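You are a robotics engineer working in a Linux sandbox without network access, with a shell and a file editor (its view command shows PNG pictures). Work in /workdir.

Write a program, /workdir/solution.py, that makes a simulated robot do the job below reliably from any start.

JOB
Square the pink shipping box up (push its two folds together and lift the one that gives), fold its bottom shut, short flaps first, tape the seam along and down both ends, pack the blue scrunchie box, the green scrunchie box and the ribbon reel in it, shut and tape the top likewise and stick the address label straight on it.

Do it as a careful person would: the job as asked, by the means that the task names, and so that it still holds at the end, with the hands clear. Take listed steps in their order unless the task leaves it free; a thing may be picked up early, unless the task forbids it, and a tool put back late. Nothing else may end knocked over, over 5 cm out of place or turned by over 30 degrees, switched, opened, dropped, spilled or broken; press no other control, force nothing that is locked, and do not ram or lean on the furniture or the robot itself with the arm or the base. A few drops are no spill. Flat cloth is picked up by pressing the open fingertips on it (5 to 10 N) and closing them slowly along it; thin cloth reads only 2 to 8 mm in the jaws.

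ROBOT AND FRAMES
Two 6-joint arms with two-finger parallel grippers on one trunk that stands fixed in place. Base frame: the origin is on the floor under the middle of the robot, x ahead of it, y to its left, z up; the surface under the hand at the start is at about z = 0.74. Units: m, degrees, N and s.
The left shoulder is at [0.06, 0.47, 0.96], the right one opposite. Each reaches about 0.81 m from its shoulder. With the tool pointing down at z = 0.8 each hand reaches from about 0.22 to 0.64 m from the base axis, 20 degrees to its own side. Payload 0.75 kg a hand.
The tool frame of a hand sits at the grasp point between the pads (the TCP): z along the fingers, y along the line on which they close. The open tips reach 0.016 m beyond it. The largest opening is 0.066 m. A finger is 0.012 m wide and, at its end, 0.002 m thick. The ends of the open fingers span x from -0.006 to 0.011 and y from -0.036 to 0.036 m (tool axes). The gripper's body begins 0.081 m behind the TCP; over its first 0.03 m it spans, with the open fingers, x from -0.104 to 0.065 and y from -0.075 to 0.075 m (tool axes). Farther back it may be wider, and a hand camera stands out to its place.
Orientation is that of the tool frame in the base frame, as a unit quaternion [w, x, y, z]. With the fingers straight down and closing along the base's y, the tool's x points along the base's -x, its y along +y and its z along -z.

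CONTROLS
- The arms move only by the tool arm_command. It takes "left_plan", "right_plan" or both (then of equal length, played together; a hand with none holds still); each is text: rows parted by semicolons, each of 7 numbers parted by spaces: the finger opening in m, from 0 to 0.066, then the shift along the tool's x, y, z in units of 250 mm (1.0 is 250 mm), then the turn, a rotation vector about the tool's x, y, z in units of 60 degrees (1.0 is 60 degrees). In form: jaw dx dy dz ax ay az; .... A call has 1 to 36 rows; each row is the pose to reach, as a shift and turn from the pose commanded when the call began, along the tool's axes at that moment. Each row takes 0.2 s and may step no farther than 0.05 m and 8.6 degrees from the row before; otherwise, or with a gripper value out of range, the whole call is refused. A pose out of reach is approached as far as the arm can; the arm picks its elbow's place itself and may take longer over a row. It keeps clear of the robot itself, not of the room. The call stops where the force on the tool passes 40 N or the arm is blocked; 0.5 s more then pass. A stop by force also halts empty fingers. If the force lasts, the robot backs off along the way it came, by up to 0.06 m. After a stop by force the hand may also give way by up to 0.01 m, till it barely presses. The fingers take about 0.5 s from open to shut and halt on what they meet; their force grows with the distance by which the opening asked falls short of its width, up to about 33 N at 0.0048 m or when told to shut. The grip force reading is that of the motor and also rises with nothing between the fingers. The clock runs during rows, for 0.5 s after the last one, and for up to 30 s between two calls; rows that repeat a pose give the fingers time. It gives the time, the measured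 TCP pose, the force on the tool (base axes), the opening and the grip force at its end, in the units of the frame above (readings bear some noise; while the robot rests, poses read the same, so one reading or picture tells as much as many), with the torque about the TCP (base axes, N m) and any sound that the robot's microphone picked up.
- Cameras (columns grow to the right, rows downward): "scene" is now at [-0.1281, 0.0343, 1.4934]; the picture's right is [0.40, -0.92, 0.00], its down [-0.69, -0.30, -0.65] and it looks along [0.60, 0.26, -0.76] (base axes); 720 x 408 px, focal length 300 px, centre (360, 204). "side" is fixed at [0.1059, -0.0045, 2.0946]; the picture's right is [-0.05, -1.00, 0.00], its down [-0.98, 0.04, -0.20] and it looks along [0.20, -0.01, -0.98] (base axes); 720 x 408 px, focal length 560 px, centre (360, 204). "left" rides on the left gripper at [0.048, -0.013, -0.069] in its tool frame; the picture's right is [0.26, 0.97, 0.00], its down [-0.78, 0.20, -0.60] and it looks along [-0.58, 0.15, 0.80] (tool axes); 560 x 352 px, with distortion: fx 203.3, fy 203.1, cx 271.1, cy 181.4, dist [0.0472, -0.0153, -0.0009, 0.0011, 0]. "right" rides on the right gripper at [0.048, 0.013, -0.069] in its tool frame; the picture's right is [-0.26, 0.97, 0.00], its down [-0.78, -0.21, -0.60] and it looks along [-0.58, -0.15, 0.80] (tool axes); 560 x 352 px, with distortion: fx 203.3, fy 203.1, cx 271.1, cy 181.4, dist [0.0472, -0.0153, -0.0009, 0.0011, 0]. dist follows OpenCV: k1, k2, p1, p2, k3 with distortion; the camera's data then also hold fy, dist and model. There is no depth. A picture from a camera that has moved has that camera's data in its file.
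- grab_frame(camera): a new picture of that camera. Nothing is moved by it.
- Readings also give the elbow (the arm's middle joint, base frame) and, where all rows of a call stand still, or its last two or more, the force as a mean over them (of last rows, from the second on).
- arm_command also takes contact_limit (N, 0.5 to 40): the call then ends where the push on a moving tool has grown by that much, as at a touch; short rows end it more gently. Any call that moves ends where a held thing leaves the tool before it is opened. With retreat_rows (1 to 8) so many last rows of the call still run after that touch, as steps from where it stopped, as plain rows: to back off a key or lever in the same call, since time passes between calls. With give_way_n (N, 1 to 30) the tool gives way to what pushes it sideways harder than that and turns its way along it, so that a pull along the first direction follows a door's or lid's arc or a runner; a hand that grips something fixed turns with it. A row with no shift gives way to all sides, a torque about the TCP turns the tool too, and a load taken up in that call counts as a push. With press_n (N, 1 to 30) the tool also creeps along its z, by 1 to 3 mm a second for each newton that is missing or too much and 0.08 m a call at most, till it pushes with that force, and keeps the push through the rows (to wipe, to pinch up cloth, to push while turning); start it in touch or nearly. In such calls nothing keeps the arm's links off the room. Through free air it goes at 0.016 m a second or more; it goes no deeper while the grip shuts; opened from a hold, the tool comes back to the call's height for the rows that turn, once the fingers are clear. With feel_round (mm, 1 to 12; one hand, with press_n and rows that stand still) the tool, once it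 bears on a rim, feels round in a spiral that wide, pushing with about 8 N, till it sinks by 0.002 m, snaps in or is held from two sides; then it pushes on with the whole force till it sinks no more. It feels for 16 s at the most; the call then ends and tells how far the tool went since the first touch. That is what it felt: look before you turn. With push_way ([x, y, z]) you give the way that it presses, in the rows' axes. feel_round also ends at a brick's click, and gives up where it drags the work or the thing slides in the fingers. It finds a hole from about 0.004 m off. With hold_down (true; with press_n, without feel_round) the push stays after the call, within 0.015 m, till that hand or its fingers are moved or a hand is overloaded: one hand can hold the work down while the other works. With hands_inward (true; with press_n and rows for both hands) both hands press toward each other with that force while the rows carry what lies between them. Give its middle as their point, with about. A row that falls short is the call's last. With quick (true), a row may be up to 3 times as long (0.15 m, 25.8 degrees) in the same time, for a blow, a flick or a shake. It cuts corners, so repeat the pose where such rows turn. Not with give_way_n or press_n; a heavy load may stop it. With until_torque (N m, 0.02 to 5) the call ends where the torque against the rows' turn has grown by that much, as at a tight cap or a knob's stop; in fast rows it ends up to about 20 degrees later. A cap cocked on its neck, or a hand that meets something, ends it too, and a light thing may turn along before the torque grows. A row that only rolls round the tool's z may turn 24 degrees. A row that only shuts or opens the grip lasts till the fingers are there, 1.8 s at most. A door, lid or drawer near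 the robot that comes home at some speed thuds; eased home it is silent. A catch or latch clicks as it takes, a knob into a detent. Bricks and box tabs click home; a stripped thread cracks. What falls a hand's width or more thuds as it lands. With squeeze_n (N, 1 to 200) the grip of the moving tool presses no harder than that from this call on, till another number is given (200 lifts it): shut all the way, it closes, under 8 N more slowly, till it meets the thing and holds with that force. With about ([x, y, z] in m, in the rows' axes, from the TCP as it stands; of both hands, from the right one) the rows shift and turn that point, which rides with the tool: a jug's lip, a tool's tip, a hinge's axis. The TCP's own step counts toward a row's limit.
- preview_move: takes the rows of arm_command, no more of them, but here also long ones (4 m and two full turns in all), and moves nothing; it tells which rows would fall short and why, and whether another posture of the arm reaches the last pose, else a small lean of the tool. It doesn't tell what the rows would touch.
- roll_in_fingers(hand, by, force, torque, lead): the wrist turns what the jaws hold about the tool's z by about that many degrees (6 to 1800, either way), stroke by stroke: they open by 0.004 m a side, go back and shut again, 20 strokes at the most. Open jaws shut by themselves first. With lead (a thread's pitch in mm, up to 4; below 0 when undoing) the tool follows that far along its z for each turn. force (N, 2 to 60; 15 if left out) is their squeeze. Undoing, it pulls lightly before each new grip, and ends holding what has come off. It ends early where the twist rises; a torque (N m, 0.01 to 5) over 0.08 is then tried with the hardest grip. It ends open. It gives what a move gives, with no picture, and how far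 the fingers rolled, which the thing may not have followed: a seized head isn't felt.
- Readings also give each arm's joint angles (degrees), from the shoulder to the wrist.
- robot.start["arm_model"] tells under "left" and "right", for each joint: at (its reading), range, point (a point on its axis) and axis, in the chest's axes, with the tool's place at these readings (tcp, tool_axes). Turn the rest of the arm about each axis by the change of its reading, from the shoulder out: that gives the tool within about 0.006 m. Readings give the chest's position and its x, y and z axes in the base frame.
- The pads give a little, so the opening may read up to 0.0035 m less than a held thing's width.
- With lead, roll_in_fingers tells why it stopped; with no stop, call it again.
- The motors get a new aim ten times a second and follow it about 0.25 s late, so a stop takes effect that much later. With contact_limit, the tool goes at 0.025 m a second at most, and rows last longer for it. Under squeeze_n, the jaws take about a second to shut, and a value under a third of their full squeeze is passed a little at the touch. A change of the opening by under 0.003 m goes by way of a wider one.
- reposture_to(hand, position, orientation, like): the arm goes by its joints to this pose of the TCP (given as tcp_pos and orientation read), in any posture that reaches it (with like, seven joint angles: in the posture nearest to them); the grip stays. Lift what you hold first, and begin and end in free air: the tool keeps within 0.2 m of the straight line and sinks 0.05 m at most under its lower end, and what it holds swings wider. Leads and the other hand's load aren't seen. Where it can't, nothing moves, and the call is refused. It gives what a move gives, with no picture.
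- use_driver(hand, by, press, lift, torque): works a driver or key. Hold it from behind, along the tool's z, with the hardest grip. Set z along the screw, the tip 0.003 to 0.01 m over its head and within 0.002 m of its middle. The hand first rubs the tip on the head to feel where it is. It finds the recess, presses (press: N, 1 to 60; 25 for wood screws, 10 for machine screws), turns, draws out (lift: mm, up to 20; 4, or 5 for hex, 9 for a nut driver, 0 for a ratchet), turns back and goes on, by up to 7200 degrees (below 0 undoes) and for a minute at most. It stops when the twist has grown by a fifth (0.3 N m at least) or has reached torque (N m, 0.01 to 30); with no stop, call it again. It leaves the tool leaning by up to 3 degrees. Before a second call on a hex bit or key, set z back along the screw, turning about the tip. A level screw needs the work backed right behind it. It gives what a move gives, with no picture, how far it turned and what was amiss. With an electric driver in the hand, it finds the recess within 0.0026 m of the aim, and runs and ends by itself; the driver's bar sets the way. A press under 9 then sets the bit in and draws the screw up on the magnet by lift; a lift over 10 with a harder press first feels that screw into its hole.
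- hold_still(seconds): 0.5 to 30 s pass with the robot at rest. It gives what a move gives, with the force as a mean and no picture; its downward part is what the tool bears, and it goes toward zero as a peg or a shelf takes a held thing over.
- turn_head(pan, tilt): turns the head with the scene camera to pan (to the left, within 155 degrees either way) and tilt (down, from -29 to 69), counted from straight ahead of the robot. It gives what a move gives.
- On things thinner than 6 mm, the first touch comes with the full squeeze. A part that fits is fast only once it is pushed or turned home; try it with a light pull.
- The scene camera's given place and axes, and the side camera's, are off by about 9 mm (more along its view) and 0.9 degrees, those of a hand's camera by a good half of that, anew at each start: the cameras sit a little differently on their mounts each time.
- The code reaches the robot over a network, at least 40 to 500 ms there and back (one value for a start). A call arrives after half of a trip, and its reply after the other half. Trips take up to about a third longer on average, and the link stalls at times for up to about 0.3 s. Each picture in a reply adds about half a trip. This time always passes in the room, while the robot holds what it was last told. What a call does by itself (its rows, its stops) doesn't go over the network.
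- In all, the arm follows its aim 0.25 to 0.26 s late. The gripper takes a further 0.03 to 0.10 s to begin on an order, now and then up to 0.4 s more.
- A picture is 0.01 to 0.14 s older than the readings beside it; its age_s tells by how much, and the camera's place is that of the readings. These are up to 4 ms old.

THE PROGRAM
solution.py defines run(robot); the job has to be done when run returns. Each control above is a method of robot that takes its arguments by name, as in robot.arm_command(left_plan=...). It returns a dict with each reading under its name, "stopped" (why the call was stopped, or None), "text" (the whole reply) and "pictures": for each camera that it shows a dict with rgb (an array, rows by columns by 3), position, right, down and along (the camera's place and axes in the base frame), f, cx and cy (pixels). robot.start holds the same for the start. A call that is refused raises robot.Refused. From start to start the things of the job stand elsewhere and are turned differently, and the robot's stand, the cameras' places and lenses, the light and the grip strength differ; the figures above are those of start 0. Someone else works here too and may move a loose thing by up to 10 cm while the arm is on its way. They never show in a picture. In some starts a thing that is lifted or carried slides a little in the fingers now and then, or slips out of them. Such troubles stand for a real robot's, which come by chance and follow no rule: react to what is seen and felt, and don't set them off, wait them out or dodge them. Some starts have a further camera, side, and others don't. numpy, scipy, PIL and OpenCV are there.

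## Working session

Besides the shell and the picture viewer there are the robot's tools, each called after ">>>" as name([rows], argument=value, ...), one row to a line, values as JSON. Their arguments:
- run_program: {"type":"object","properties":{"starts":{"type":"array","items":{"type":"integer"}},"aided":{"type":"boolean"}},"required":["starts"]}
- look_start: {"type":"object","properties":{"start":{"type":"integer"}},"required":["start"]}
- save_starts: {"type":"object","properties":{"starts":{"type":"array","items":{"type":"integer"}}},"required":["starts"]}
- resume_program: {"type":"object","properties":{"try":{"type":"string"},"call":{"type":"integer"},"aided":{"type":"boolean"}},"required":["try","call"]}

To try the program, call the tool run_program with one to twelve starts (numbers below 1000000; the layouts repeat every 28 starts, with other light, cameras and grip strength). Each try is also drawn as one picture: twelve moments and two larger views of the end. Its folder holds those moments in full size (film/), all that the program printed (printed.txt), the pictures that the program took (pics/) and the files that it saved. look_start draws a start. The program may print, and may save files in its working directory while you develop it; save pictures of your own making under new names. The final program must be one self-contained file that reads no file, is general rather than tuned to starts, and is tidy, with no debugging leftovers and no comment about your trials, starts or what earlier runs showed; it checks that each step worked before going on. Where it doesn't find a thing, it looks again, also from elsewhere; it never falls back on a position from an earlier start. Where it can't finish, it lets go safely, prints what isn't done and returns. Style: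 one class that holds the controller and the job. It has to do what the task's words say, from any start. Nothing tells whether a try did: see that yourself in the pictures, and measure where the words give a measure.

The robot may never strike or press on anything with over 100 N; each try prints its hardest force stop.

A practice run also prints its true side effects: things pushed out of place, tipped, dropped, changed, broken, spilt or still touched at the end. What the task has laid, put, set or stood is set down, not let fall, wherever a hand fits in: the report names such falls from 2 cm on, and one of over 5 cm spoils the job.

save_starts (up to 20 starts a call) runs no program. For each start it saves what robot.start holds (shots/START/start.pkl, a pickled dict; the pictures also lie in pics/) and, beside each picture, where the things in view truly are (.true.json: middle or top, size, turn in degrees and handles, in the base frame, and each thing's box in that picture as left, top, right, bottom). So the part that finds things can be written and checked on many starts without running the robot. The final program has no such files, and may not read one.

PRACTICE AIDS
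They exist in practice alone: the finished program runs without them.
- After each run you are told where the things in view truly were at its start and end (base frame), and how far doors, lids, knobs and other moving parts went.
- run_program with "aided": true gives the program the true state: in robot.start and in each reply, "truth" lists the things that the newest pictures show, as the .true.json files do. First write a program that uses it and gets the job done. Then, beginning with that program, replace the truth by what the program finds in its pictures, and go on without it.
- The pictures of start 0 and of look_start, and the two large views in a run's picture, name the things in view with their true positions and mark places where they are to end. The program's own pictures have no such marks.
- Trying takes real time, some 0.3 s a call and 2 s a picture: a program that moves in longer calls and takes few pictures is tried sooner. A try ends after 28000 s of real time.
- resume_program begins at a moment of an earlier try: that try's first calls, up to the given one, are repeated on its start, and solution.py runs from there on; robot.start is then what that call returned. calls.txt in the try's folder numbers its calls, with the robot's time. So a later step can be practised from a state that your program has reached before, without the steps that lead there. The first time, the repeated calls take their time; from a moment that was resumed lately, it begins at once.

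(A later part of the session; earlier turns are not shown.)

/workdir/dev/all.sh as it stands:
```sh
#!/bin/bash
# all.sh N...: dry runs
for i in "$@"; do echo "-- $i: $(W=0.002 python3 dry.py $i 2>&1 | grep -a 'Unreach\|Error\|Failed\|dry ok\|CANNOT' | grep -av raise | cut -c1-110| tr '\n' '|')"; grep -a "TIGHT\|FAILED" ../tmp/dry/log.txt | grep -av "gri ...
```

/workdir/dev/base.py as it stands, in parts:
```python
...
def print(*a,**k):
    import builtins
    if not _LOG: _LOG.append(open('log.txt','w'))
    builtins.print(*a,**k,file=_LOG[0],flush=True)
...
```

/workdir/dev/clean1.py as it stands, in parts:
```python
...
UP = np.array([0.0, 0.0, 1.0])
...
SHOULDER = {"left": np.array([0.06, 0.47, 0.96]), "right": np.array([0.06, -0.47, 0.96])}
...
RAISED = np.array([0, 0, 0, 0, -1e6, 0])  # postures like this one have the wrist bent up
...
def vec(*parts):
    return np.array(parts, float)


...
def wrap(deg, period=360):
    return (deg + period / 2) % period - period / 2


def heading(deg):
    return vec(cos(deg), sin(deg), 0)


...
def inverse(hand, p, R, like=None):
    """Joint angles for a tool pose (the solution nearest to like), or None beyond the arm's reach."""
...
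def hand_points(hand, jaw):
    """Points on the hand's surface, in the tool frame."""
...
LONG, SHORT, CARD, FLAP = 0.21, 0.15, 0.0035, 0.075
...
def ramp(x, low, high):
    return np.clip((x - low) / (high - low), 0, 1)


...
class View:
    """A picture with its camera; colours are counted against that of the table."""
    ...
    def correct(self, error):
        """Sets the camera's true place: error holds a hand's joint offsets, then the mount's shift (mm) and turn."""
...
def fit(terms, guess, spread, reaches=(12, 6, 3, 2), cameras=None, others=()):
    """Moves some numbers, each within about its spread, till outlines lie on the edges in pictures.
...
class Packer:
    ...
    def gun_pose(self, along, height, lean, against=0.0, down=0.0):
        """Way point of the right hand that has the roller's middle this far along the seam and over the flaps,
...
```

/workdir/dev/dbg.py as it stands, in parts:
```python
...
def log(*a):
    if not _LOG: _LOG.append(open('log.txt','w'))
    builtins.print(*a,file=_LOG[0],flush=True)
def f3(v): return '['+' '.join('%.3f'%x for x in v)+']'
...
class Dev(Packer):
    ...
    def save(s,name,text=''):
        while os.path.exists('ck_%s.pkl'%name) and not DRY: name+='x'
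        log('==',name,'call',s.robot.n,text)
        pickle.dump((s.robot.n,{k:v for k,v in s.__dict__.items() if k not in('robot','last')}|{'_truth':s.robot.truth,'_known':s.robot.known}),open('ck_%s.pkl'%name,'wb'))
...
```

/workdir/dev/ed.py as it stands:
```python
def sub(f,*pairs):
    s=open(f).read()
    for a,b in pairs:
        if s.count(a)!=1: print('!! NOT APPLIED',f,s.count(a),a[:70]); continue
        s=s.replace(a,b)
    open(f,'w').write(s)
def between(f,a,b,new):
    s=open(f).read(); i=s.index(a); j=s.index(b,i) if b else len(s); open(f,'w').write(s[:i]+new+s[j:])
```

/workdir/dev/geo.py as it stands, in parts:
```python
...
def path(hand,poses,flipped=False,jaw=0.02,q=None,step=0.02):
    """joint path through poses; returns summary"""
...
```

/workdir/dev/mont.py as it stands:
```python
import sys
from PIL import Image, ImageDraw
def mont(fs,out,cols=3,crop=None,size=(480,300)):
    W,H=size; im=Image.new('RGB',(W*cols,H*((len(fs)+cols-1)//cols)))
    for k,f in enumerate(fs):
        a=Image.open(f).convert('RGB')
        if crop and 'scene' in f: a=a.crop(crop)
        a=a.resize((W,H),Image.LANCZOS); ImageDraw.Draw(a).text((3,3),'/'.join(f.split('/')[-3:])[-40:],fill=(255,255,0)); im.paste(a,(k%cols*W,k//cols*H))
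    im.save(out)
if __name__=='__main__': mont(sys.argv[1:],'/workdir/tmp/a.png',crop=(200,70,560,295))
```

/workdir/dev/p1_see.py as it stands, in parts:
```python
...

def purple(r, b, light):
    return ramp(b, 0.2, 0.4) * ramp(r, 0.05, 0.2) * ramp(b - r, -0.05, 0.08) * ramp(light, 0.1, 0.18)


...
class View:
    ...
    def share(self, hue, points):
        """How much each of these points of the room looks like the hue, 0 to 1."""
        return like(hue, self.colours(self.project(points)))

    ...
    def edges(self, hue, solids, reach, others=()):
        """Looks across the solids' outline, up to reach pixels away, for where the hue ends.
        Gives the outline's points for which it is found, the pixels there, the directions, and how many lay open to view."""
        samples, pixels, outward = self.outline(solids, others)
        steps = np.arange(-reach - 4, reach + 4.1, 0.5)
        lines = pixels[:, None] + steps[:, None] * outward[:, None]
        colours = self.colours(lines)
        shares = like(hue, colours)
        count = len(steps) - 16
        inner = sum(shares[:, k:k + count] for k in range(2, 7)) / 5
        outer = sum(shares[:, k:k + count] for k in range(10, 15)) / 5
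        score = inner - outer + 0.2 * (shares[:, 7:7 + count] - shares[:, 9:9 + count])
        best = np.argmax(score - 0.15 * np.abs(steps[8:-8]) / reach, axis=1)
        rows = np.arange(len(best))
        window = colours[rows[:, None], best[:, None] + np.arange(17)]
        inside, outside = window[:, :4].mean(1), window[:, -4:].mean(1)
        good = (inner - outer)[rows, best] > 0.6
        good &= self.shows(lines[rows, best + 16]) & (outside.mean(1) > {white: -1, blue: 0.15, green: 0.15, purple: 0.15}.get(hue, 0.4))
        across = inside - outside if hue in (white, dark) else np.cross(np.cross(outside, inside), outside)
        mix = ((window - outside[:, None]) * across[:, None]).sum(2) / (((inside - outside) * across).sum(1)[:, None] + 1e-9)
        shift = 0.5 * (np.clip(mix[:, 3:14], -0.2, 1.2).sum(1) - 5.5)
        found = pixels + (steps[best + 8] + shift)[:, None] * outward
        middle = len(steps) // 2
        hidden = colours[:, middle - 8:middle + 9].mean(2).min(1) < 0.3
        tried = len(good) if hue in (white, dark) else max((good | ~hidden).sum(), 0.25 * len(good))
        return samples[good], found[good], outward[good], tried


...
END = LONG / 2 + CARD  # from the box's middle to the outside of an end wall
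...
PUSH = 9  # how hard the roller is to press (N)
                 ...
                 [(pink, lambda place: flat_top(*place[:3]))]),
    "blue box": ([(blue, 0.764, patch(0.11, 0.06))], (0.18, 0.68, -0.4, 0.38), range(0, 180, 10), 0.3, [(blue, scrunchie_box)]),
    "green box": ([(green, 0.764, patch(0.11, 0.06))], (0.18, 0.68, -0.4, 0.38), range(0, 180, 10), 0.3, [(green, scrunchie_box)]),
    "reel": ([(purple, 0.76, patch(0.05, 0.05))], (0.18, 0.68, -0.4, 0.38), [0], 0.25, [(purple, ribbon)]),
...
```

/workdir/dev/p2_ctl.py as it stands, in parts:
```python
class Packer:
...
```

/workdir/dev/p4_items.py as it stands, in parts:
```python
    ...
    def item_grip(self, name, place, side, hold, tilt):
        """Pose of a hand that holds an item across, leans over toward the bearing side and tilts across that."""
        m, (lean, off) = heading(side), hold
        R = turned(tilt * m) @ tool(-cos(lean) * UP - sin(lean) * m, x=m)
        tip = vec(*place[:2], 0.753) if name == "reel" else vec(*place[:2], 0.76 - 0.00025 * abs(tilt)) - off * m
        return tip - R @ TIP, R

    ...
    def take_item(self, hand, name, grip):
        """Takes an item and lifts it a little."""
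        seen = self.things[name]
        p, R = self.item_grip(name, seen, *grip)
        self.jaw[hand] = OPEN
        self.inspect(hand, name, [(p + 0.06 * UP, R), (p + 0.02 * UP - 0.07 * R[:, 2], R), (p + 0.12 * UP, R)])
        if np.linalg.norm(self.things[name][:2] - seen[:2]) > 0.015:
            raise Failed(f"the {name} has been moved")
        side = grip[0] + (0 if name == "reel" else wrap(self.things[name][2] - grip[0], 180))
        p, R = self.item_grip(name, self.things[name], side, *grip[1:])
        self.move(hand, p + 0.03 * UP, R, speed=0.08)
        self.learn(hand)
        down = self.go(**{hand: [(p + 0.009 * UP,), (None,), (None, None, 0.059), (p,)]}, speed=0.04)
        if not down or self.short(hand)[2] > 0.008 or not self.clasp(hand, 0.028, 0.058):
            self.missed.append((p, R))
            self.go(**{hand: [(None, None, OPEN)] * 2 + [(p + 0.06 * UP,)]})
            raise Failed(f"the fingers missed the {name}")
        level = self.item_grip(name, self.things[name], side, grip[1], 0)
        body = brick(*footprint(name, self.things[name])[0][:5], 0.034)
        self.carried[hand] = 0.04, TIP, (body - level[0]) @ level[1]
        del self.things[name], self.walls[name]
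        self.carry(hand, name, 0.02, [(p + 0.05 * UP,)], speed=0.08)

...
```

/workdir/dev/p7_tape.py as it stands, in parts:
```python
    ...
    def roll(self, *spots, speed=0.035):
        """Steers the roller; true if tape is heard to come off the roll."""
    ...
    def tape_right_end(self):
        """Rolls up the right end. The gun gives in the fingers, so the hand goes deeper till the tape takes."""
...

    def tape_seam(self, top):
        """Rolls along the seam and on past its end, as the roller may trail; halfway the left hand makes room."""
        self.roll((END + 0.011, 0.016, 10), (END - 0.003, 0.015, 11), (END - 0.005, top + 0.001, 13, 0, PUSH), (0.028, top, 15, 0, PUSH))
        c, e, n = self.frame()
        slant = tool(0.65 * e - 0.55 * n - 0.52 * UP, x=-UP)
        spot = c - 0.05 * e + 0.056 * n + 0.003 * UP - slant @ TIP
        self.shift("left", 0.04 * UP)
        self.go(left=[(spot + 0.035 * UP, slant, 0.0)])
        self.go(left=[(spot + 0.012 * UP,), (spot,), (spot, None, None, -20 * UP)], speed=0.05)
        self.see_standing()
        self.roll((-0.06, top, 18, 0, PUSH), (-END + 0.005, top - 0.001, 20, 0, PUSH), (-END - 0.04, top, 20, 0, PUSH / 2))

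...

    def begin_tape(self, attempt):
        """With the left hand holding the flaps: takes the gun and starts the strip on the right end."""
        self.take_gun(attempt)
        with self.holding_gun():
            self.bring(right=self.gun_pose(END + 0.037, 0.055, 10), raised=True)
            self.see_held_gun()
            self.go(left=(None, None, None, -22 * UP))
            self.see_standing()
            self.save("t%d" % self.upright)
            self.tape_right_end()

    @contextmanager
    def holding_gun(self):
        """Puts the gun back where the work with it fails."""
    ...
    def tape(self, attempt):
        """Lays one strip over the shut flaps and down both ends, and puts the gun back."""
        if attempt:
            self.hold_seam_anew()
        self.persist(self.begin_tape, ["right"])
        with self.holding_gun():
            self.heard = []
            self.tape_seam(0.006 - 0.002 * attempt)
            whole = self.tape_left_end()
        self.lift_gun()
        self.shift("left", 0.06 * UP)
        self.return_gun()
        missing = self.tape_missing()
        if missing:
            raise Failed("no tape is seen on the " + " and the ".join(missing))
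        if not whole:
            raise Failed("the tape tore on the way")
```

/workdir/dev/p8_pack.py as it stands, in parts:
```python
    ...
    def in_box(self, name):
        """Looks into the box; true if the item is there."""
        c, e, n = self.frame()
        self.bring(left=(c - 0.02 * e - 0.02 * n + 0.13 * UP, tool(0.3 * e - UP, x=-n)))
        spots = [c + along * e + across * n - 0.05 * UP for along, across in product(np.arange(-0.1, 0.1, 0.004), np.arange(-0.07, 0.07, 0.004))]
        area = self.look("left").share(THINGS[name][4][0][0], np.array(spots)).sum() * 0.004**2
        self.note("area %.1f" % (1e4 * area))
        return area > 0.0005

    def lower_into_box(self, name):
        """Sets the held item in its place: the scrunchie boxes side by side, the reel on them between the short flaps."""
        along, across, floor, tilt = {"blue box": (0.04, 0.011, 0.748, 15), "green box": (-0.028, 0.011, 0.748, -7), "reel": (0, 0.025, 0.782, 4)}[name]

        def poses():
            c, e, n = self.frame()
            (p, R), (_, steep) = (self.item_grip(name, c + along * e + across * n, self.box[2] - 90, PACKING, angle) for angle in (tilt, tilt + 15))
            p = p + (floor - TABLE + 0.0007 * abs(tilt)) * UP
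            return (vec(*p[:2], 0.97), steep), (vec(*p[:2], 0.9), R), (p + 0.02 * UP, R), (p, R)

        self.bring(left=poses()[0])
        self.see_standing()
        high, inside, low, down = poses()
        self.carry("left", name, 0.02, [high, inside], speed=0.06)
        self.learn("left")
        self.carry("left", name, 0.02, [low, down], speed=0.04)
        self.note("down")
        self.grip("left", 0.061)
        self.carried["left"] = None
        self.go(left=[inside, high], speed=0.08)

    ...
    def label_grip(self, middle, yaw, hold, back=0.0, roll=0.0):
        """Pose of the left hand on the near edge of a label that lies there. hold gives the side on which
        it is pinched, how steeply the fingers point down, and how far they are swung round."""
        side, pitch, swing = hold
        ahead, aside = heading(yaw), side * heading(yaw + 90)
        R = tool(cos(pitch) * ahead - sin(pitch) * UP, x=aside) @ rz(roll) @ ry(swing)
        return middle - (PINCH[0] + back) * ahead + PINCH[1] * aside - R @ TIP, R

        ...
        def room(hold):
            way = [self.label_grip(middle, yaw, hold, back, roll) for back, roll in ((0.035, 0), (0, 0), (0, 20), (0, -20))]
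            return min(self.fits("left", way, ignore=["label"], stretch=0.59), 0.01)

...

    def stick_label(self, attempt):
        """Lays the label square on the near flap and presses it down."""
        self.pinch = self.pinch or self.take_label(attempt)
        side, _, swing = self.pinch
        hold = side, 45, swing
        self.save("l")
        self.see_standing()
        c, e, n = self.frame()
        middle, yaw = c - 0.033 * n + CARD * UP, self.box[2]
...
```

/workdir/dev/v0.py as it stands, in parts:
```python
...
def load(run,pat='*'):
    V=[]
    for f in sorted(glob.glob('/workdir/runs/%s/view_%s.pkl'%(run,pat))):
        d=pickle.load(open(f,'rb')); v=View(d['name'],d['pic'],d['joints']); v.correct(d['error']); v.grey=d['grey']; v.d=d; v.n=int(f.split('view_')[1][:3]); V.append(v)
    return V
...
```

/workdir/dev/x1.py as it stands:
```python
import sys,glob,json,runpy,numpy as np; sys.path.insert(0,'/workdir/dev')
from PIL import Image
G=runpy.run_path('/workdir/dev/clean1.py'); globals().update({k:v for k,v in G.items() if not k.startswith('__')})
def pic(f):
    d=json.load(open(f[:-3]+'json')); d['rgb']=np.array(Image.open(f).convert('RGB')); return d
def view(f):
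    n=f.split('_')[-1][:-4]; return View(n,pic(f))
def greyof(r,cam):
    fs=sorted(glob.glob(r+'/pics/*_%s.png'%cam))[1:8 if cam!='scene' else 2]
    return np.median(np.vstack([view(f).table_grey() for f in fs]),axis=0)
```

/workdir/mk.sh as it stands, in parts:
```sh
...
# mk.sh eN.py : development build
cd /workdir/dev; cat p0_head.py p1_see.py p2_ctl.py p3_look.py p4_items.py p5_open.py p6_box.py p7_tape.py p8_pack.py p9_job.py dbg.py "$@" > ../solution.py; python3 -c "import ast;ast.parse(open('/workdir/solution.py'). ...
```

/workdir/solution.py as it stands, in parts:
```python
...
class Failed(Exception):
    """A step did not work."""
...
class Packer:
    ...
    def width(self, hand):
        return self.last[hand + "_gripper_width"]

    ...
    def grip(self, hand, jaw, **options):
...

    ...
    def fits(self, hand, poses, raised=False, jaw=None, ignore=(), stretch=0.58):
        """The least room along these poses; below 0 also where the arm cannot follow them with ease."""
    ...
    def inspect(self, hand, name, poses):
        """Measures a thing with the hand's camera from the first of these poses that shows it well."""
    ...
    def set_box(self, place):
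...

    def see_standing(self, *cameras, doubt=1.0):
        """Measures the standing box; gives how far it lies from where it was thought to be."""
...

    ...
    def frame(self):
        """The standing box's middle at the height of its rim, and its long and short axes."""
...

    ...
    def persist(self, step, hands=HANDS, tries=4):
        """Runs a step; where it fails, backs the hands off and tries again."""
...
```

View /workdir/tmp/a.png

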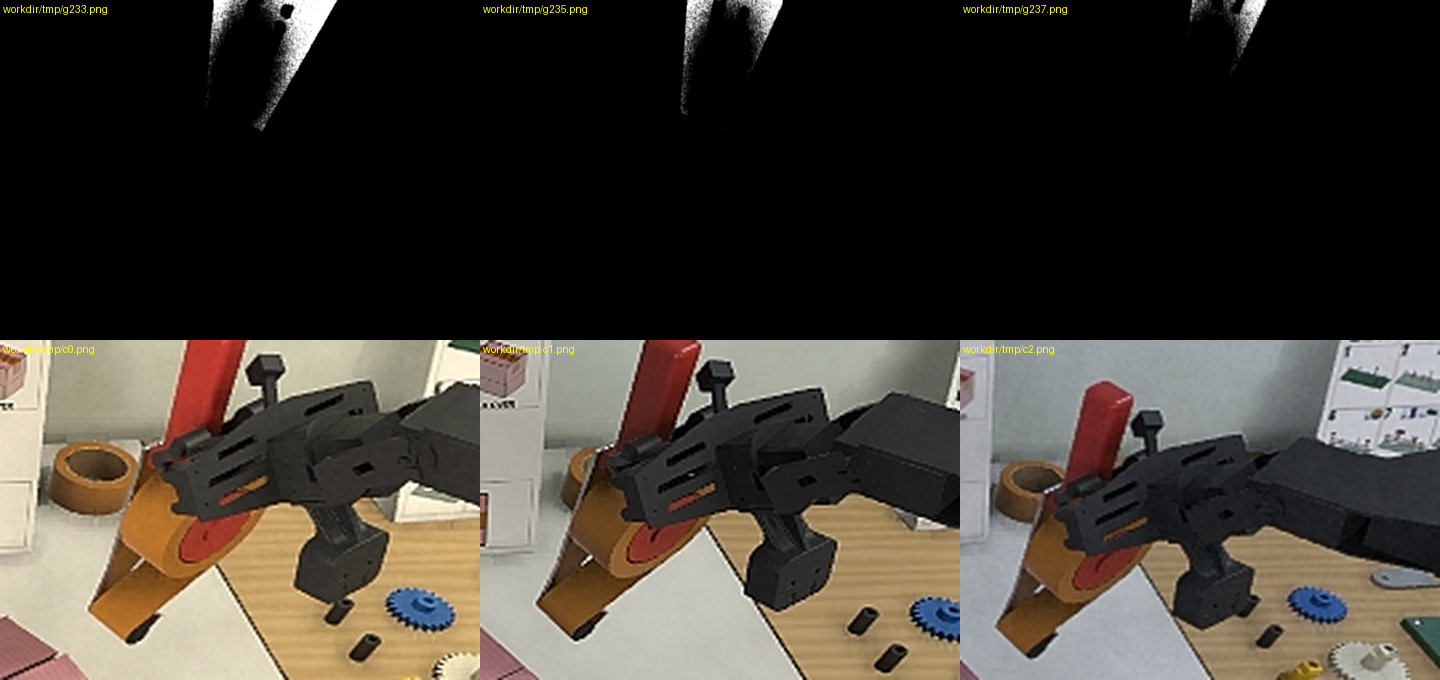

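```bash
cd /workdir/runs; cat > /workdir/dev/x2.py <<'E'
exec(open('/workdir/dev/x1.py').read())
import pickle
def pale(r,b,light): return ramp(r+b,-0.1,-0.2)*ramp(r,-0.02,-0.07)*ramp(b,-0.02,-0.06)*ramp(light,0.12,0.22)
def pblue(r,b,light): return ramp(r,-0.2,-0.4)*ramp(b,-0.08,0.03)*ramp(light,0.08,0.16)
import types
def edges_fit(v,hue,base,guess):
    # same background rule as the base hue
    g=fit.__globals__; old=g[base]; g[base]=hue
    try: return fit([(v,hue,scrunchie_box)],guess,(0.01,0.01,6),(16,8,4,2))
    finally: g[base]=old
rows=[]
for f in sorted(glob.glob('08[5-9]_start*/view_*_left.pkl')):
    d=pickle.load(open(f,'rb'))
    if d['t']<100: continue
    for name,base,hues in (('green box','green',(green,pale)),('blue box','blue',(blue,pblue))):
        if name not in d['things']: continue
        g=d['things'][name]; p=d['tools']['left'][0]
        if np.linalg.norm(p[:2]-g[:2])>0.07 or p[2]>0.92: continue
        T=[t for t in d['truth'] or [] if t['name']=='scrunchie box' and np.linalg.norm(vec(*t['centre'][:2])-g[:2])<0.02]
        if not T: continue
        v=View('left',d['pic'],d['joints']); v.correct(d['error']); v.grey=d['grey']; o=[]
        for h in hues:
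            x,sd,ag=edges_fit(v,h,base,g); o+=[ag[0],*(1e3*(x[:2]-T[0]['centre'][:2])),wrap(x[2]-T[0]['yaw'],180)]
        rows.append((name,f,o))
for n in('green box','blue box'):
    A=np.array([o for m,f,o in rows if m==n]); print(n,len(A),'agree',A[:,0].mean().round(2),A[:,4].mean().round(2),'rms',np.sqrt((A**2).mean(0)).round(1))
    for m,f,o in rows:
        if m==n and (min(o[0],o[4])<0.4 or np.abs(np.array(o[1:4])-o[5:]).max()>1.5): print('  ',f[:22],np.round(o,2))
for r,ks,g in (('095_start293',('233','235','237'),(0.267,0.269,90)),):
    for k in ks:
        v=view(r+'/pics/%s_left.png'%k); v.grey=greyof(r,'left')
        for h in(green,pale): x,sd,ag=edges_fit(v,h,'green',g); print(k,x.round(3),sd.round(4),ag.round(2))
E
python3 /workdir/dev/x2.py
```

```text
green box 34 agree 0.61 0.78 rms [0.6 4.8 3.7 1.2 0.8 4.6 3.6 1.1]
   085_start205/view_194_ [ 0.44 -3.63 -1.4   1.52  0.68 -3.52 -2.09 -0.15]
   085_start212/view_053_ [ 0.36 -7.05  4.8   0.67  0.63 -5.81  4.16  0.81]
   085_start223/view_199_ [ 0.57  2.01 -1.8  -1.01  0.55  2.51 -1.28  0.59]
   089_start212/view_051_ [ 0.34 -7.37  4.31  0.71  0.62 -6.19  3.64  0.92]
   089_start245/view_191_ [ 0.35  4.3   3.96  1.14  0.65  3.87  3.01 -0.07]
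   089_start247/view_042_ [ 0.2  -3.92  1.53 -0.11  0.61 -3.78  2.07  0.02]
blue box 34 agree 0.66 0.74 rms [0.7 4.6 3.3 1.  0.8 4.6 3.3 1.2]
   085_start208/view_187_ [ 0.38 -5.14 -1.48  0.26  0.69 -4.86 -0.17  1.29]
   089_start208/view_187_ [ 0.42 -5.78 -1.19  0.35  0.53 -5.81  0.64  0.33]
233 [ 0.265  0.269 94.178] [0.0008 0.01   0.7322] [0.25]
233 [ 0.265  0.257 93.78 ] [1.000e-04 4.000e-04 2.269e-01] [0.9]
235 [ 0.266  0.269 93.862] [8.000e-04 1.000e-02 9.801e-01] [0.16]
235 [ 0.267  0.253 93.319] [1.000e-04 7.000e-04 2.572e-01] [0.9]
237 [ 0.262  0.269 92.329] [1.1000e-03 1.0000e-02 3.4952e+00] [0.13]
237 [ 0.263  0.256 93.216] [3.000e-04 5.000e-04 5.364e-01] [0.79]
```

```bash
cd /workdir/runs; python3 - <<'E'
exec(open('/workdir/dev/x1.py').read())
lg=Packer.label_grip
for box in ((0.352,-0.2,-66),(0.363,-0.211,-64),(0.375,-0.225,-60)):
  c=vec(*box[:2],0.838); n=heading(box[2]+90); mid=c-0.033*n+CARD*UP
  print(box)
  for side in(1,-1):
    for swing in(0,15,-15,30,-30):
      o=[]
      for pitch in(45,35):
        for up in(0.07,0.003):
          p,R=lg(None,mid+up*UP,box[2],(side,pitch,swing)); q=inverse('left',p,R,-RAISED)
          o.append('%.3f %s'%(np.linalg.norm(p-0.2*R[:,2]-SHOULDER['left']),None if q is None else q[3:].round()))
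      print('  ',side,swing,*o)
E
grep -ah "^hold" 089*/log.txt 085*/log.txt | cut -c1-24 | sort | uniq -c; cd 095_start287; tail -62 calls.txt | awk '{printf "%s:%s:%s ",$1,$2,substr($4,1,3)}'; ls pics | grep png | tail -22 | tr '\n' ' '
```

```text
(0.352, -0.2, -66)
   1 0 0.574 [ -3.  37. -85.] 0.566 [ -4.  28. -84.] 0.546 [ -8.  17. -80.] 0.541 [-16.   9. -73.]
   1 15 0.584 [-30.  45. -62.] 0.577 [-36.  38. -54.] 0.558 [-49.  30. -40.] 0.553 [-61.  25. -26.]
   1 -15 0.578 [  26.   41. -113.] 0.570 [  32.   33. -120.] 0.551 [  45.   25. -134.] 0.546 [  61.   20. -151.]
   1 30 0.607 None 0.602 [-48.  57. -47.] 0.584 [-59.  49. -32.] 0.581 [-65.  46. -23.]
   1 -30 0.595 [  45.   55. -126.] 0.589 [  50.   49. -135.] 0.571 [  61.   43. -148.] 0.568 [  69.   40. -159.]
   -1 0 0.576 [-6. 37. 98.] 0.567 [ -7.  28. 100.] 0.547 [-14.  18. 106.] 0.542 [-25.  10. 118.]
   -1 15 0.578 [24. 40. 70.] 0.571 [30. 32. 63.] 0.551 [43. 23. 50.] 0.547 [59. 18. 32.]
   -1 -15 0.587 [-31.  47. 120.] 0.579 [-37.  40. 128.] 0.560 [-50.  32. 142.] 0.555 [-61.  27. 155.]
   -1 30 0.594 [44. 54. 55.] 0.589 [49. 47. 47.] 0.571 [60. 41. 33.] 0.568 [69. 38. 22.]
   -1 -30 0.610 None 0.605 [-47.  61. 132.] 0.587 [-59.  52. 148.] 0.584 [-64.  48. 156.]
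(0.363, -0.211, -64)
   1 0 0.590 [ -5.  42. -83.] 0.581 [ -6.  32. -81.] 0.561 [-12.  21. -76.] 0.556 [-19.  13. -69.]
   1 15 0.601 [-28.  53. -65.] 0.594 [-33.  44. -57.] 0.575 [-45.  34. -44.] 0.570 [-55.  29. -32.]
   1 -15 0.591 [  22.   44. -107.] 0.584 [  27.   36. -113.] 0.564 [  38.   26. -126.] 0.559 [  52.   20. -140.]
   1 30 0.625 None 0.620 None 0.603 [-54.  56. -41.] 0.600 [-59.  51. -32.]
   1 -30 0.606 None 0.601 [  45.   52. -127.] 0.582 [  57.   43. -142.] 0.579 [  65.   39. -153.]
   -1 0 0.592 [ -7.  43. 100.] 0.584 [ -9.  33. 102.] 0.563 [-16.  22. 109.] 0.558 [-25.  14. 118.]
   -1 15 0.592 [20. 44. 76.] 0.585 [25. 35. 70.] 0.565 [35. 25. 58.] 0.561 [48. 19. 44.]
   -1 -15 0.604 [-28.  57. 116.] 0.597 [-33.  46. 124.] 0.578 [-46.  36. 138.] 0.573 [-55.  31. 149.]
   -1 30 0.607 None 0.601 [44. 50. 55.] 0.583 [56. 41. 39.] 0.580 [64. 37. 29.]
   -1 -30 0.629 None 0.624 None 0.606 None 0.603 [-58.  55. 146.]
(0.375, -0.225, -60)
   1 0 0.610 None 0.602 [-10.  43. -76.] 0.582 [-17.  27. -69.] 0.577 [-24.  20. -62.]
   1 15 0.626 None 0.619 None 0.599 [-40.  44. -49.] 0.595 [-47.  38. -40.]
   1 -15 0.607 None 0.600 [  19.   41. -102.] 0.580 [  26.   27. -112.] 0.575 [  36.   20. -122.]
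   1 30 0.653 None 0.648 None 0.631 None 0.628 None
   1 -30 0.618 None 0.612 None 0.594 [  50.   42. -133.] 0.591 [  58.   37. -143.]
   -1 0 0.613 None 0.605 [-11.  47. 105.] 0.585 [-20.  29. 114.] 0.581 [-27.  22. 122.]
   -1 15 0.610 None 0.603 [16. 42. 82.] 0.583 [22. 27. 74.] 0.579 [31. 20. 64.]
   -1 -15 0.630 None 0.623 None 0.604 [-40.  49. 130.] 0.600 [-46.  41. 139.]
   -1 30 0.620 None 0.615 None 0.596 [48. 41. 51.] 0.594 [56. 36. 41.]
   -1 -30 0.658 None 0.653 None 0.636 None 0.633 None
     12 hold (1, 15, 0) 0.01
      1 hold (1, 15, 15) 0.01
      1 hold (1, 25, -15) 0.01
      7 hold (1, 25, 0) 0.01
318:822.9:arm 319:826.6:arm 320:833.0:arm 321:837.3:arm 322:839.2:arm 323:844.9:arm 324:847.7:arm 325:848.8:arm 326:851.0:arm 327:857.0:arm 328:857.2:gra 329:857.4:gra 330:861.8:arm 331:861.9:gra 332:862.2:gra 333:862.4:gra 334:865.4:arm 335:865.5:gra 336:872.3:arm 337:873.5:arm 338:875.0:arm 339:876.2:arm 340:878.9:arm 341:879.8:arm 342:880.6:arm 343:882.9:arm 344:883.0:gra 345:889.1:arm 346:890.4:arm 347:894.2:arm 348:894.4:gra 349:896.6:arm 350:902.6:arm 351:902.8:gra 352:907.8:arm 353:909.1:arm 354:913.1:arm 355:913.3:gra 356:915.4:arm 357:921.6:arm 358:921.8:gra 359:926.8:arm 360:928.0:arm 361:932.1:arm 362:932.2:gra 363:934.4:arm 364:940.4:arm 365:940.6:gra 366:945.4:arm 367:946.6:arm 368:950.5:arm 369:950.6:gra 370:952.8:arm 371:959.1:arm 372:960.8:arm 373:965.5:arm 374:972.6:arm 375:976.4:arm 376:984.3:arm 377:985.8:arm 378:985.9:gra 379:990.0:arm 310_scene.png 316_scene.png 317_right.png 336_right.png 342_scene.png 344_scene.png 352_scene.png 365_left.png 366_right.png 368_scene.png 369_scene.png 370_scene.png 372_left.png 381_scene.png 385_right.png 388_scene.png 392_right.png 395_scene.png 399_right.png 402_scene.png 406_right.png 415_right.png 
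```

View /workdir/runs/095_start287/film.png

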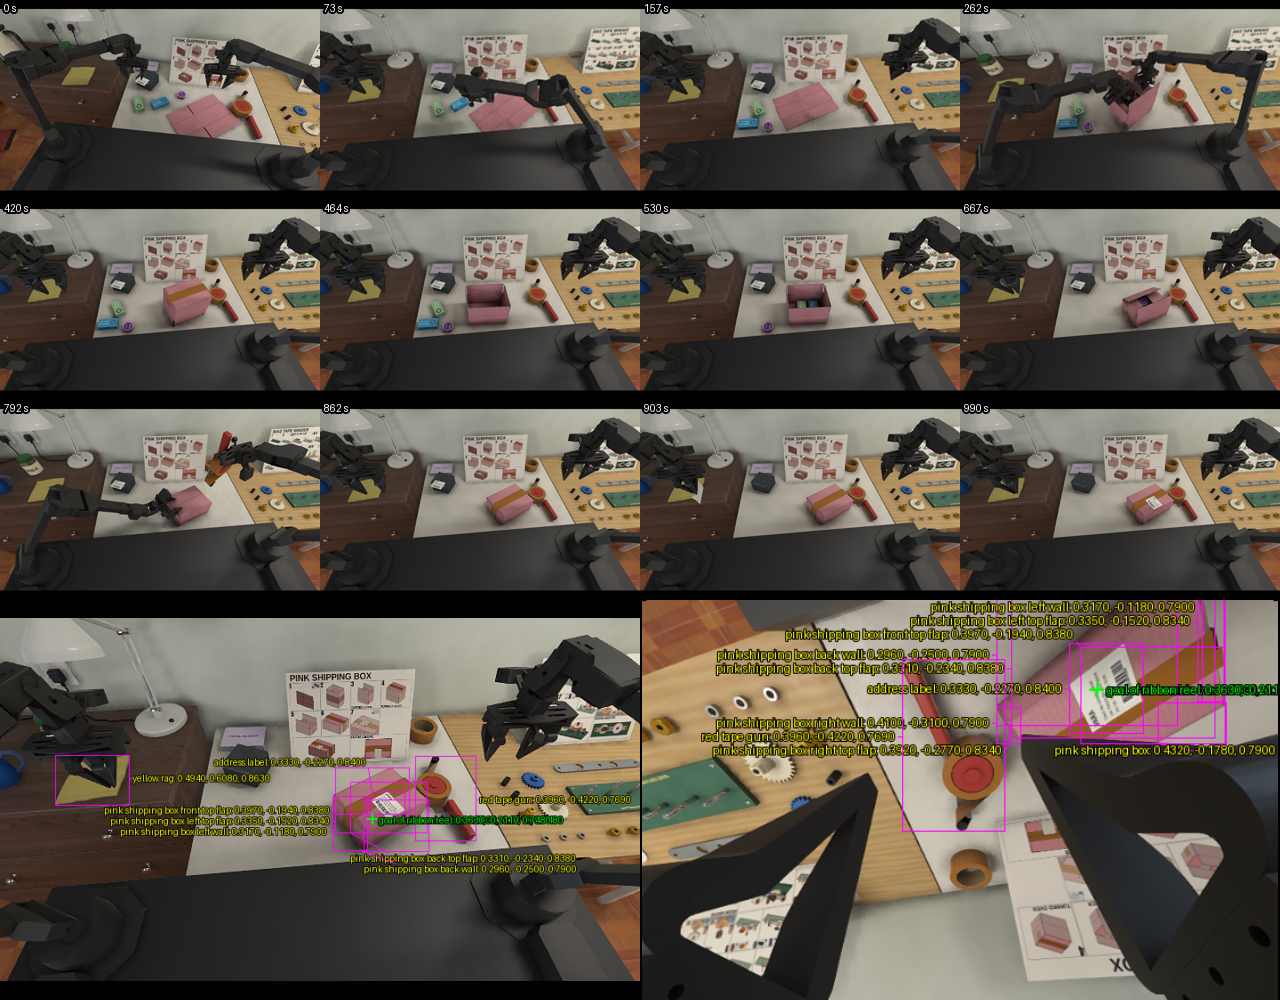

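```bash
cd /workdir/runs/095_start280; python3 - <<'E'
import sys; sys.path.insert(0,'/workdir/dev')
from mont import mont
from PIL import Image
Image.open('pics/331_scene.png').crop((200,200,340,305)).save('/workdir/tmp/c0.png')
Image.open('pics/300_scene.png').crop((380,110,520,215)).save('/workdir/tmp/c1.png')
Image.open('../095_start290/pics/311_scene.png').crop((380,110,520,215)).save('/workdir/tmp/c2.png')
mont(['pics/322_left.png','pics/323_right.png','/workdir/tmp/c0.png','/workdir/tmp/c1.png','/workdir/tmp/c2.png'],'/workdir/tmp/a.png',size=(480,350))
E
grep -a -B1 -A8 "gun slip" ../089_start198/log.txt | tail -22 | cut -c1-140
```

```text
   ERR gun [3 10] 1.8
   gun slip [-1.3 0.7][-5 0 0 -1 1] ag [70 57] gf21
   #167 box [0.345 -0.195] [-68.0 89.1] ag [95] BOX [0.277 -0.226 0.864] yaw -68.0 tilt 90 Bb=90.3 Fb=90.3 Lb=90 Bt=2.2 Ft=0.6 Lt=-0.2 Lw=89
== t0 call 167 
   #168 L[1 2 -1] at [139 -49] true [137 1 -50] lean 8/9 tilt 90 box 4,2,-0 sk 0.2 w22.0 
   #169 L[1 2 -1] at [110 -19] true [120 2 -21] lean 13/9 tilt 92 box 4,2,-0 sk 1.3 w23.0 
   #170 L[1 2 -1] at [139 -48] true [141 3 -51] lean 10/9 tilt 93 box 4,2,-0 sk 2.2 w22.0 
   #171 L[1 2 -1] at [101 -19] true [120 4 -22] lean 15/10 tilt 93 box 4,2,-0 sk 2.8 w23.8  r
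   #172 L[1 2 -1] at [101 -5] true [121 3 -8] lean 16/10 tilt 93 box 4,2,-0 sk 3.1 w23.8  r
   #173 L[1 2 -2] at [35 8] true [78 5 11] lean 29/16 tilt 86 box 4,2,-0 sk 2.1 w25.7  r r r
--
   ERR gun [4 10] 1.2
   gun slip [-0.6 1.0][-5 -0 1 -1 1] ag [83 42] gf21
   #296 box [0.343 -0.194] [-67.1 88.5] ag [98] BOX [0.417 -0.168 0.790] yaw -67.0 tilt 90 Bb=90 Fb=90 Lb=89.7 Bt=90.3 Ft=90.3 Lt=90 Rt=90 L
== t1 call 296 
   #297 L[2 -3 -2] at [142 -50] true [136 2 -49] lean 8/9 tilt 90 box 5,1,0 sk -0.7 w22.0 
   #298 L[2 -3 -2] at [110 -18] true [120 3 -19] lean 13/9 tilt 92 box 5,1,0 sk 2.5 w23.0 
   #299 L[2 -3 -2] at [140 -49] true [138 2 -50] lean 10/10 tilt 93 box 5,1,0 sk 2.6 w22.2 
   #300 L[2 -3 -2] at [102 -19] true [120 3 -21] lean 16/10 tilt 93 box 5,1,0 sk 3.5 w24.0  r r
   #301 L[2 -3 -2] at [101 -3] true [119 3 -5] lean 16/10 tilt 93 box 5,1,0 sk 3.5 w24.0 
   #302 L[2 -3 -2] at [36 7] true [75 5 11] lean 29/16 tilt 86 box 5,1,0 sk 2.8 w25.7  r r r
```

View /workdir/tmp/a.png

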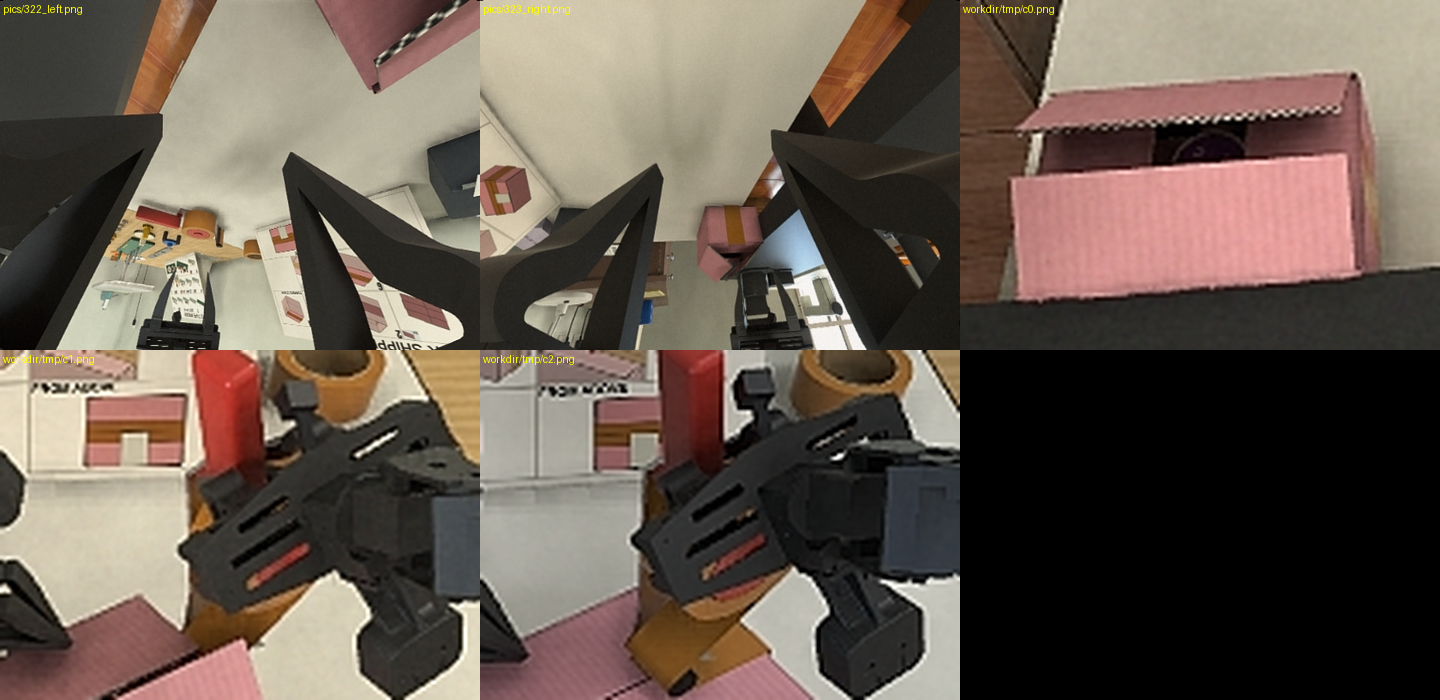

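```bash
cd /workdir; cd runs; python3 - <<'E'
exec(open('/workdir/dev/x1.py').read())
import pickle
n,d=pickle.load(open('089_start198/ck_t1.pkl','rb'))
s=Packer.__new__(Packer); s.__dict__.update(d)
for along in (0.105,0.06,0.028,-0.06,-0.1,-0.148):
    o=[]
    for lean in (3,7,13,20):
        p,R,*_=s.gun_pose(along,0.006,lean); q=inverse('right',p,R,RAISED)
        pts=p+hand_points('right',0.022)@R.T
        o.append('%s z%.3f'%(None if q is None else q.round().astype(int),pts[:,2].min()))
    print(along,*o)
E
```

```text
0.105 [ 28 -24 135 161 -17  20] z0.996 [ 34 -23 135 143 -21  37] z0.996 [ 42 -21 133 127 -28  52] z0.994 [ 50 -18 132 117 -37  61] z0.990
0.06 [ 40 -22 134 138 -22  49] z0.996 [ 45 -21 132 129 -28  56] z0.996 [ 52 -18 130 121 -36  63] z0.994 [ 59 -13 128 116 -44  67] z0.990
0.028 [ 48 -20 132 130 -27  61] z0.996 [ 52 -18 130 125 -33  65] z0.996 [ 58 -14 127 120 -40  68] z0.994 [ 64 -10 124 116 -49  70] z0.990
-0.06 [ 64 -10 123 122 -39  78] z0.996 [ 67  -8 120 121 -44  77] z0.996 [ 71  -3 116 119 -51  76] z0.994 [ 75   2 111 118 -58  74] z0.990
-0.1 [ 70  -5 118 121 -44  82] z0.996 [ 72  -2 114 121 -49  80] z0.996 [ 76   2 109 120 -55  77] z0.994 [ 79   8 103 119 -62  74] z0.990
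-0.148 [ 75   1 110 122 -49  84] z0.996 [ 77   4 106 122 -53  81] z0.996 [ 80   9 100 122 -60  77] z0.994 [ 83  15  93 121 -67  73] z0.990
```

```bash
cd /workdir/dev; cat > f6.py <<'E'
from ed import *
sub('p1_see.py',
("""def purple(r, b, light):""",'''def faint_blue(r, b, light):
    return ramp(r, -0.2, -0.4) * ramp(b, -0.08, 0.03) * ramp(light, 0.08, 0.16)


def faint_green(r, b, light):
    """Green, also where glare washes it out."""
    return ramp(r + b, -0.1, -0.2) * ramp(r, -0.02, -0.07) * ramp(b, -0.02, -0.06) * ramp(light, 0.12, 0.22)


def purple(r, b, light):'''),
("{white: -1, blue: 0.15, green: 0.15, purple: 0.15}","{white: -1, faint_blue: 0.15, faint_green: 0.15, purple: 0.15}"),
("range(0, 180, 10), 0.3, [(blue, scrunchie_box)]),","range(0, 180, 10), 0.3,\n                 [(faint_blue, scrunchie_box)]),"),
("range(0, 180, 10), 0.3, [(green, scrunchie_box)]),","range(0, 180, 10), 0.3,\n                  [(faint_green, scrunchie_box)]),"))
sub('p4_items.py',
("""        self.inspect(hand, name, [(p + 0.06 * UP, R), (p + 0.02 * UP - 0.07 * R[:, 2], R), (p + 0.12 * UP, R)])
""","""        over, upright = self.item_grip(name, seen, grip[0], (0, 0), 0)
        self.inspect(hand, name, [(p + 0.06 * UP, R), (p + 0.02 * UP - 0.07 * R[:, 2], R), (p + 0.12 * UP, R),
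                                  (over + 0.1 * UP + 0.04 * heading(grip[0]), upright)])
"""))
sub('p7_tape.py',
('''    def tape_seam(self, top):
        """Rolls along the seam and on past its end, as the roller may trail; halfway the left hand makes room."""
        self.roll((END + 0.011, 0.016, 10), (END - 0.003, 0.015, 11), (END - 0.005, top + 0.001, 13, 0, PUSH), (0.028, top, 15, 0, PUSH))
        c, e, n = self.frame()
''','''    def tape_over_rim(self, top, spare):
        """Rolls over the right rim and halfway along the seam, with the gun so upright that pressing draws the roller on.
        A roller that catches on the rim pries the fingers open, or pushes the box away."""
        self.heard = []
        self.roll((END + 0.011, 0.018 + spare, 10), (END - 0.007 - spare, 0.018 + spare, 9), (END - 0.01 - spare, top + 0.001, 8, 0, PUSH))
        self.roll((0.028, top, 8, 0, PUSH))
        if self.width("right") > 0.0272 or self.see_standing() > 0.025:
            raise Failed("the roller has caught on the rim")

    def tape_seam(self, top):
        """The left hand makes room, and the gun rolls on past the seam's end, as the roller may trail."""
        c, e, n = self.frame()
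'''),
("""self.roll((-0.06, top, 18, 0, PUSH),""","""self.roll((-0.06, top, 13, 0, PUSH),"""),
('''    def begin_tape(self, attempt):
        """With the left hand holding the flaps: takes the gun and starts the strip on the right end."""''',
'''    def begin_tape(self, top, attempt):
        """With the left hand holding the flaps: takes the gun and lays the strip's right half."""'''),
("""            self.tape_right_end()
""","""            self.tape_right_end()
            self.tape_over_rim(top, 0.007 * attempt)
"""),
("""        self.persist(self.begin_tape, ["right"])
        with self.holding_gun():
            self.heard = []
            self.tape_seam(0.006 - 0.002 * attempt)
""","""        top = 0.006 - 0.002 * attempt
        self.persist(partial(self.begin_tape, top), ["right"])
        with self.holding_gun():
            self.tape_seam(top)
"""))
sub('p8_pack.py',
('''    def stick_label(self, attempt):''','''    def label_spot(self, hold):
        """The middle of the near flap, or the place nearest to it along the flap that the left hand reaches with ease."""
        c, e, n = self.frame()
        spots = [c - back * e - 0.033 * n + CARD * UP for back in np.arange(0, 0.041, 0.01)]
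        return next((spot for spot in spots if self.fits(
            "left", [self.label_grip(spot + 0.07 * UP, self.box[2] + turn, hold) for turn in (-8, 0, 8)], stretch=0.6) > -1), spots[-1])

    def stick_label(self, attempt):'''),
("""        c, e, n = self.frame()
        middle, yaw = c - 0.033 * n + CARD * UP, self.box[2]
""","""        middle, yaw, e = self.label_spot(hold), self.box[2], self.frame()[1]
        log('spot',f3(middle-self.frame()[0]))
"""))
E
python3 f6.py; ../mk.sh e44.py; ./all.sh 0 7; cd ../runs; python3 - <<'E'
import runpy,pickle,glob,numpy as np
G=runpy.run_path('/workdir/solution.py'); globals().update({k:v for k,v in G.items() if not k.startswith('__')})
# areas inside the box under the faint hues
for r in sorted(glob.glob('089_start*'))[:12]:
    o=[]
    for f in sorted(glob.glob(r+'/view_*_left.pkl')):
        d=pickle.load(open(f,'rb'))
        if d['box'] is None: continue
        p=d['tools']['left'][0]; b=d['box']
        if abs(p[2]-0.968)>0.01 or np.linalg.norm(p[:2]-b[:2])>0.04: continue
        v=View('left',d['pic'],d['joints']); v.correct(d['error']); v.grey=d['grey']
        c,e,n=vec(*b[:2],.838),heading(b[2]),heading(b[2]+90)
        S=np.array([c+a*e+k*n-0.05*UP for a,k in product(np.arange(-0.1,0.1,0.004),np.arange(-0.07,0.07,0.004))])
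        o.append('/'.join('%.0f'%(v.share(h,S).sum()*0.16) for h in(faint_blue,faint_green,purple)))
    print(r,*o)
n,d=pickle.load(open('089_start198/ck_l.pkl','rb')); s=Packer.__new__(Packer); s.__dict__.update(d)
for box in ((0.345,-0.195,-66),(0.352,-0.2,-66),(0.363,-0.211,-64),(0.375,-0.225,-60)):
    s.set_box((*box,90)); print(box,[round(float((s.label_spot((1,45,sw))-s.frame()[0])@s.frame()[1]),3) for sw in (0,15,-15,30,-30)])
E
```

```text
-- 0: dry ok, t 551|
-- 7: dry ok, t 598|
089_start198 32/0/0 30/48/0 23/32/20
089_start208 34/0/0 34/48/0 24/34/20
089_start211 30/0/0 24/48/0 17/37/20
089_start212 36/0/0 35/49/0 24/36/19
089_start221 37/0/0 35/51/0 24/37/19
089_start223 32/0/0 31/47/0 22/28/19
089_start235 32/0/0 30/50/0 22/34/19
089_start241 33/0/0 33/48/0 22/30/20
089_start245 41/0/0 39/50/0 28/39/20
089_start246 41/0/0 36/50/0 28/34/19
089_start247 30/0/0 30/51/0 21/33/20
089_start250 34/0/0 32/47/0 21/36/20
(0.345, -0.195, -66) [-0.0, -0.0, -0.0, -0.03, -0.01]
(0.352, -0.2, -66) [-0.0, -0.0, -0.0, -0.03, -0.02]
(0.363, -0.211, -64) [-0.0, -0.02, -0.01, -0.04, -0.03]
(0.375, -0.225, -60) [-0.02, -0.04, -0.02, -0.04, -0.04]
```

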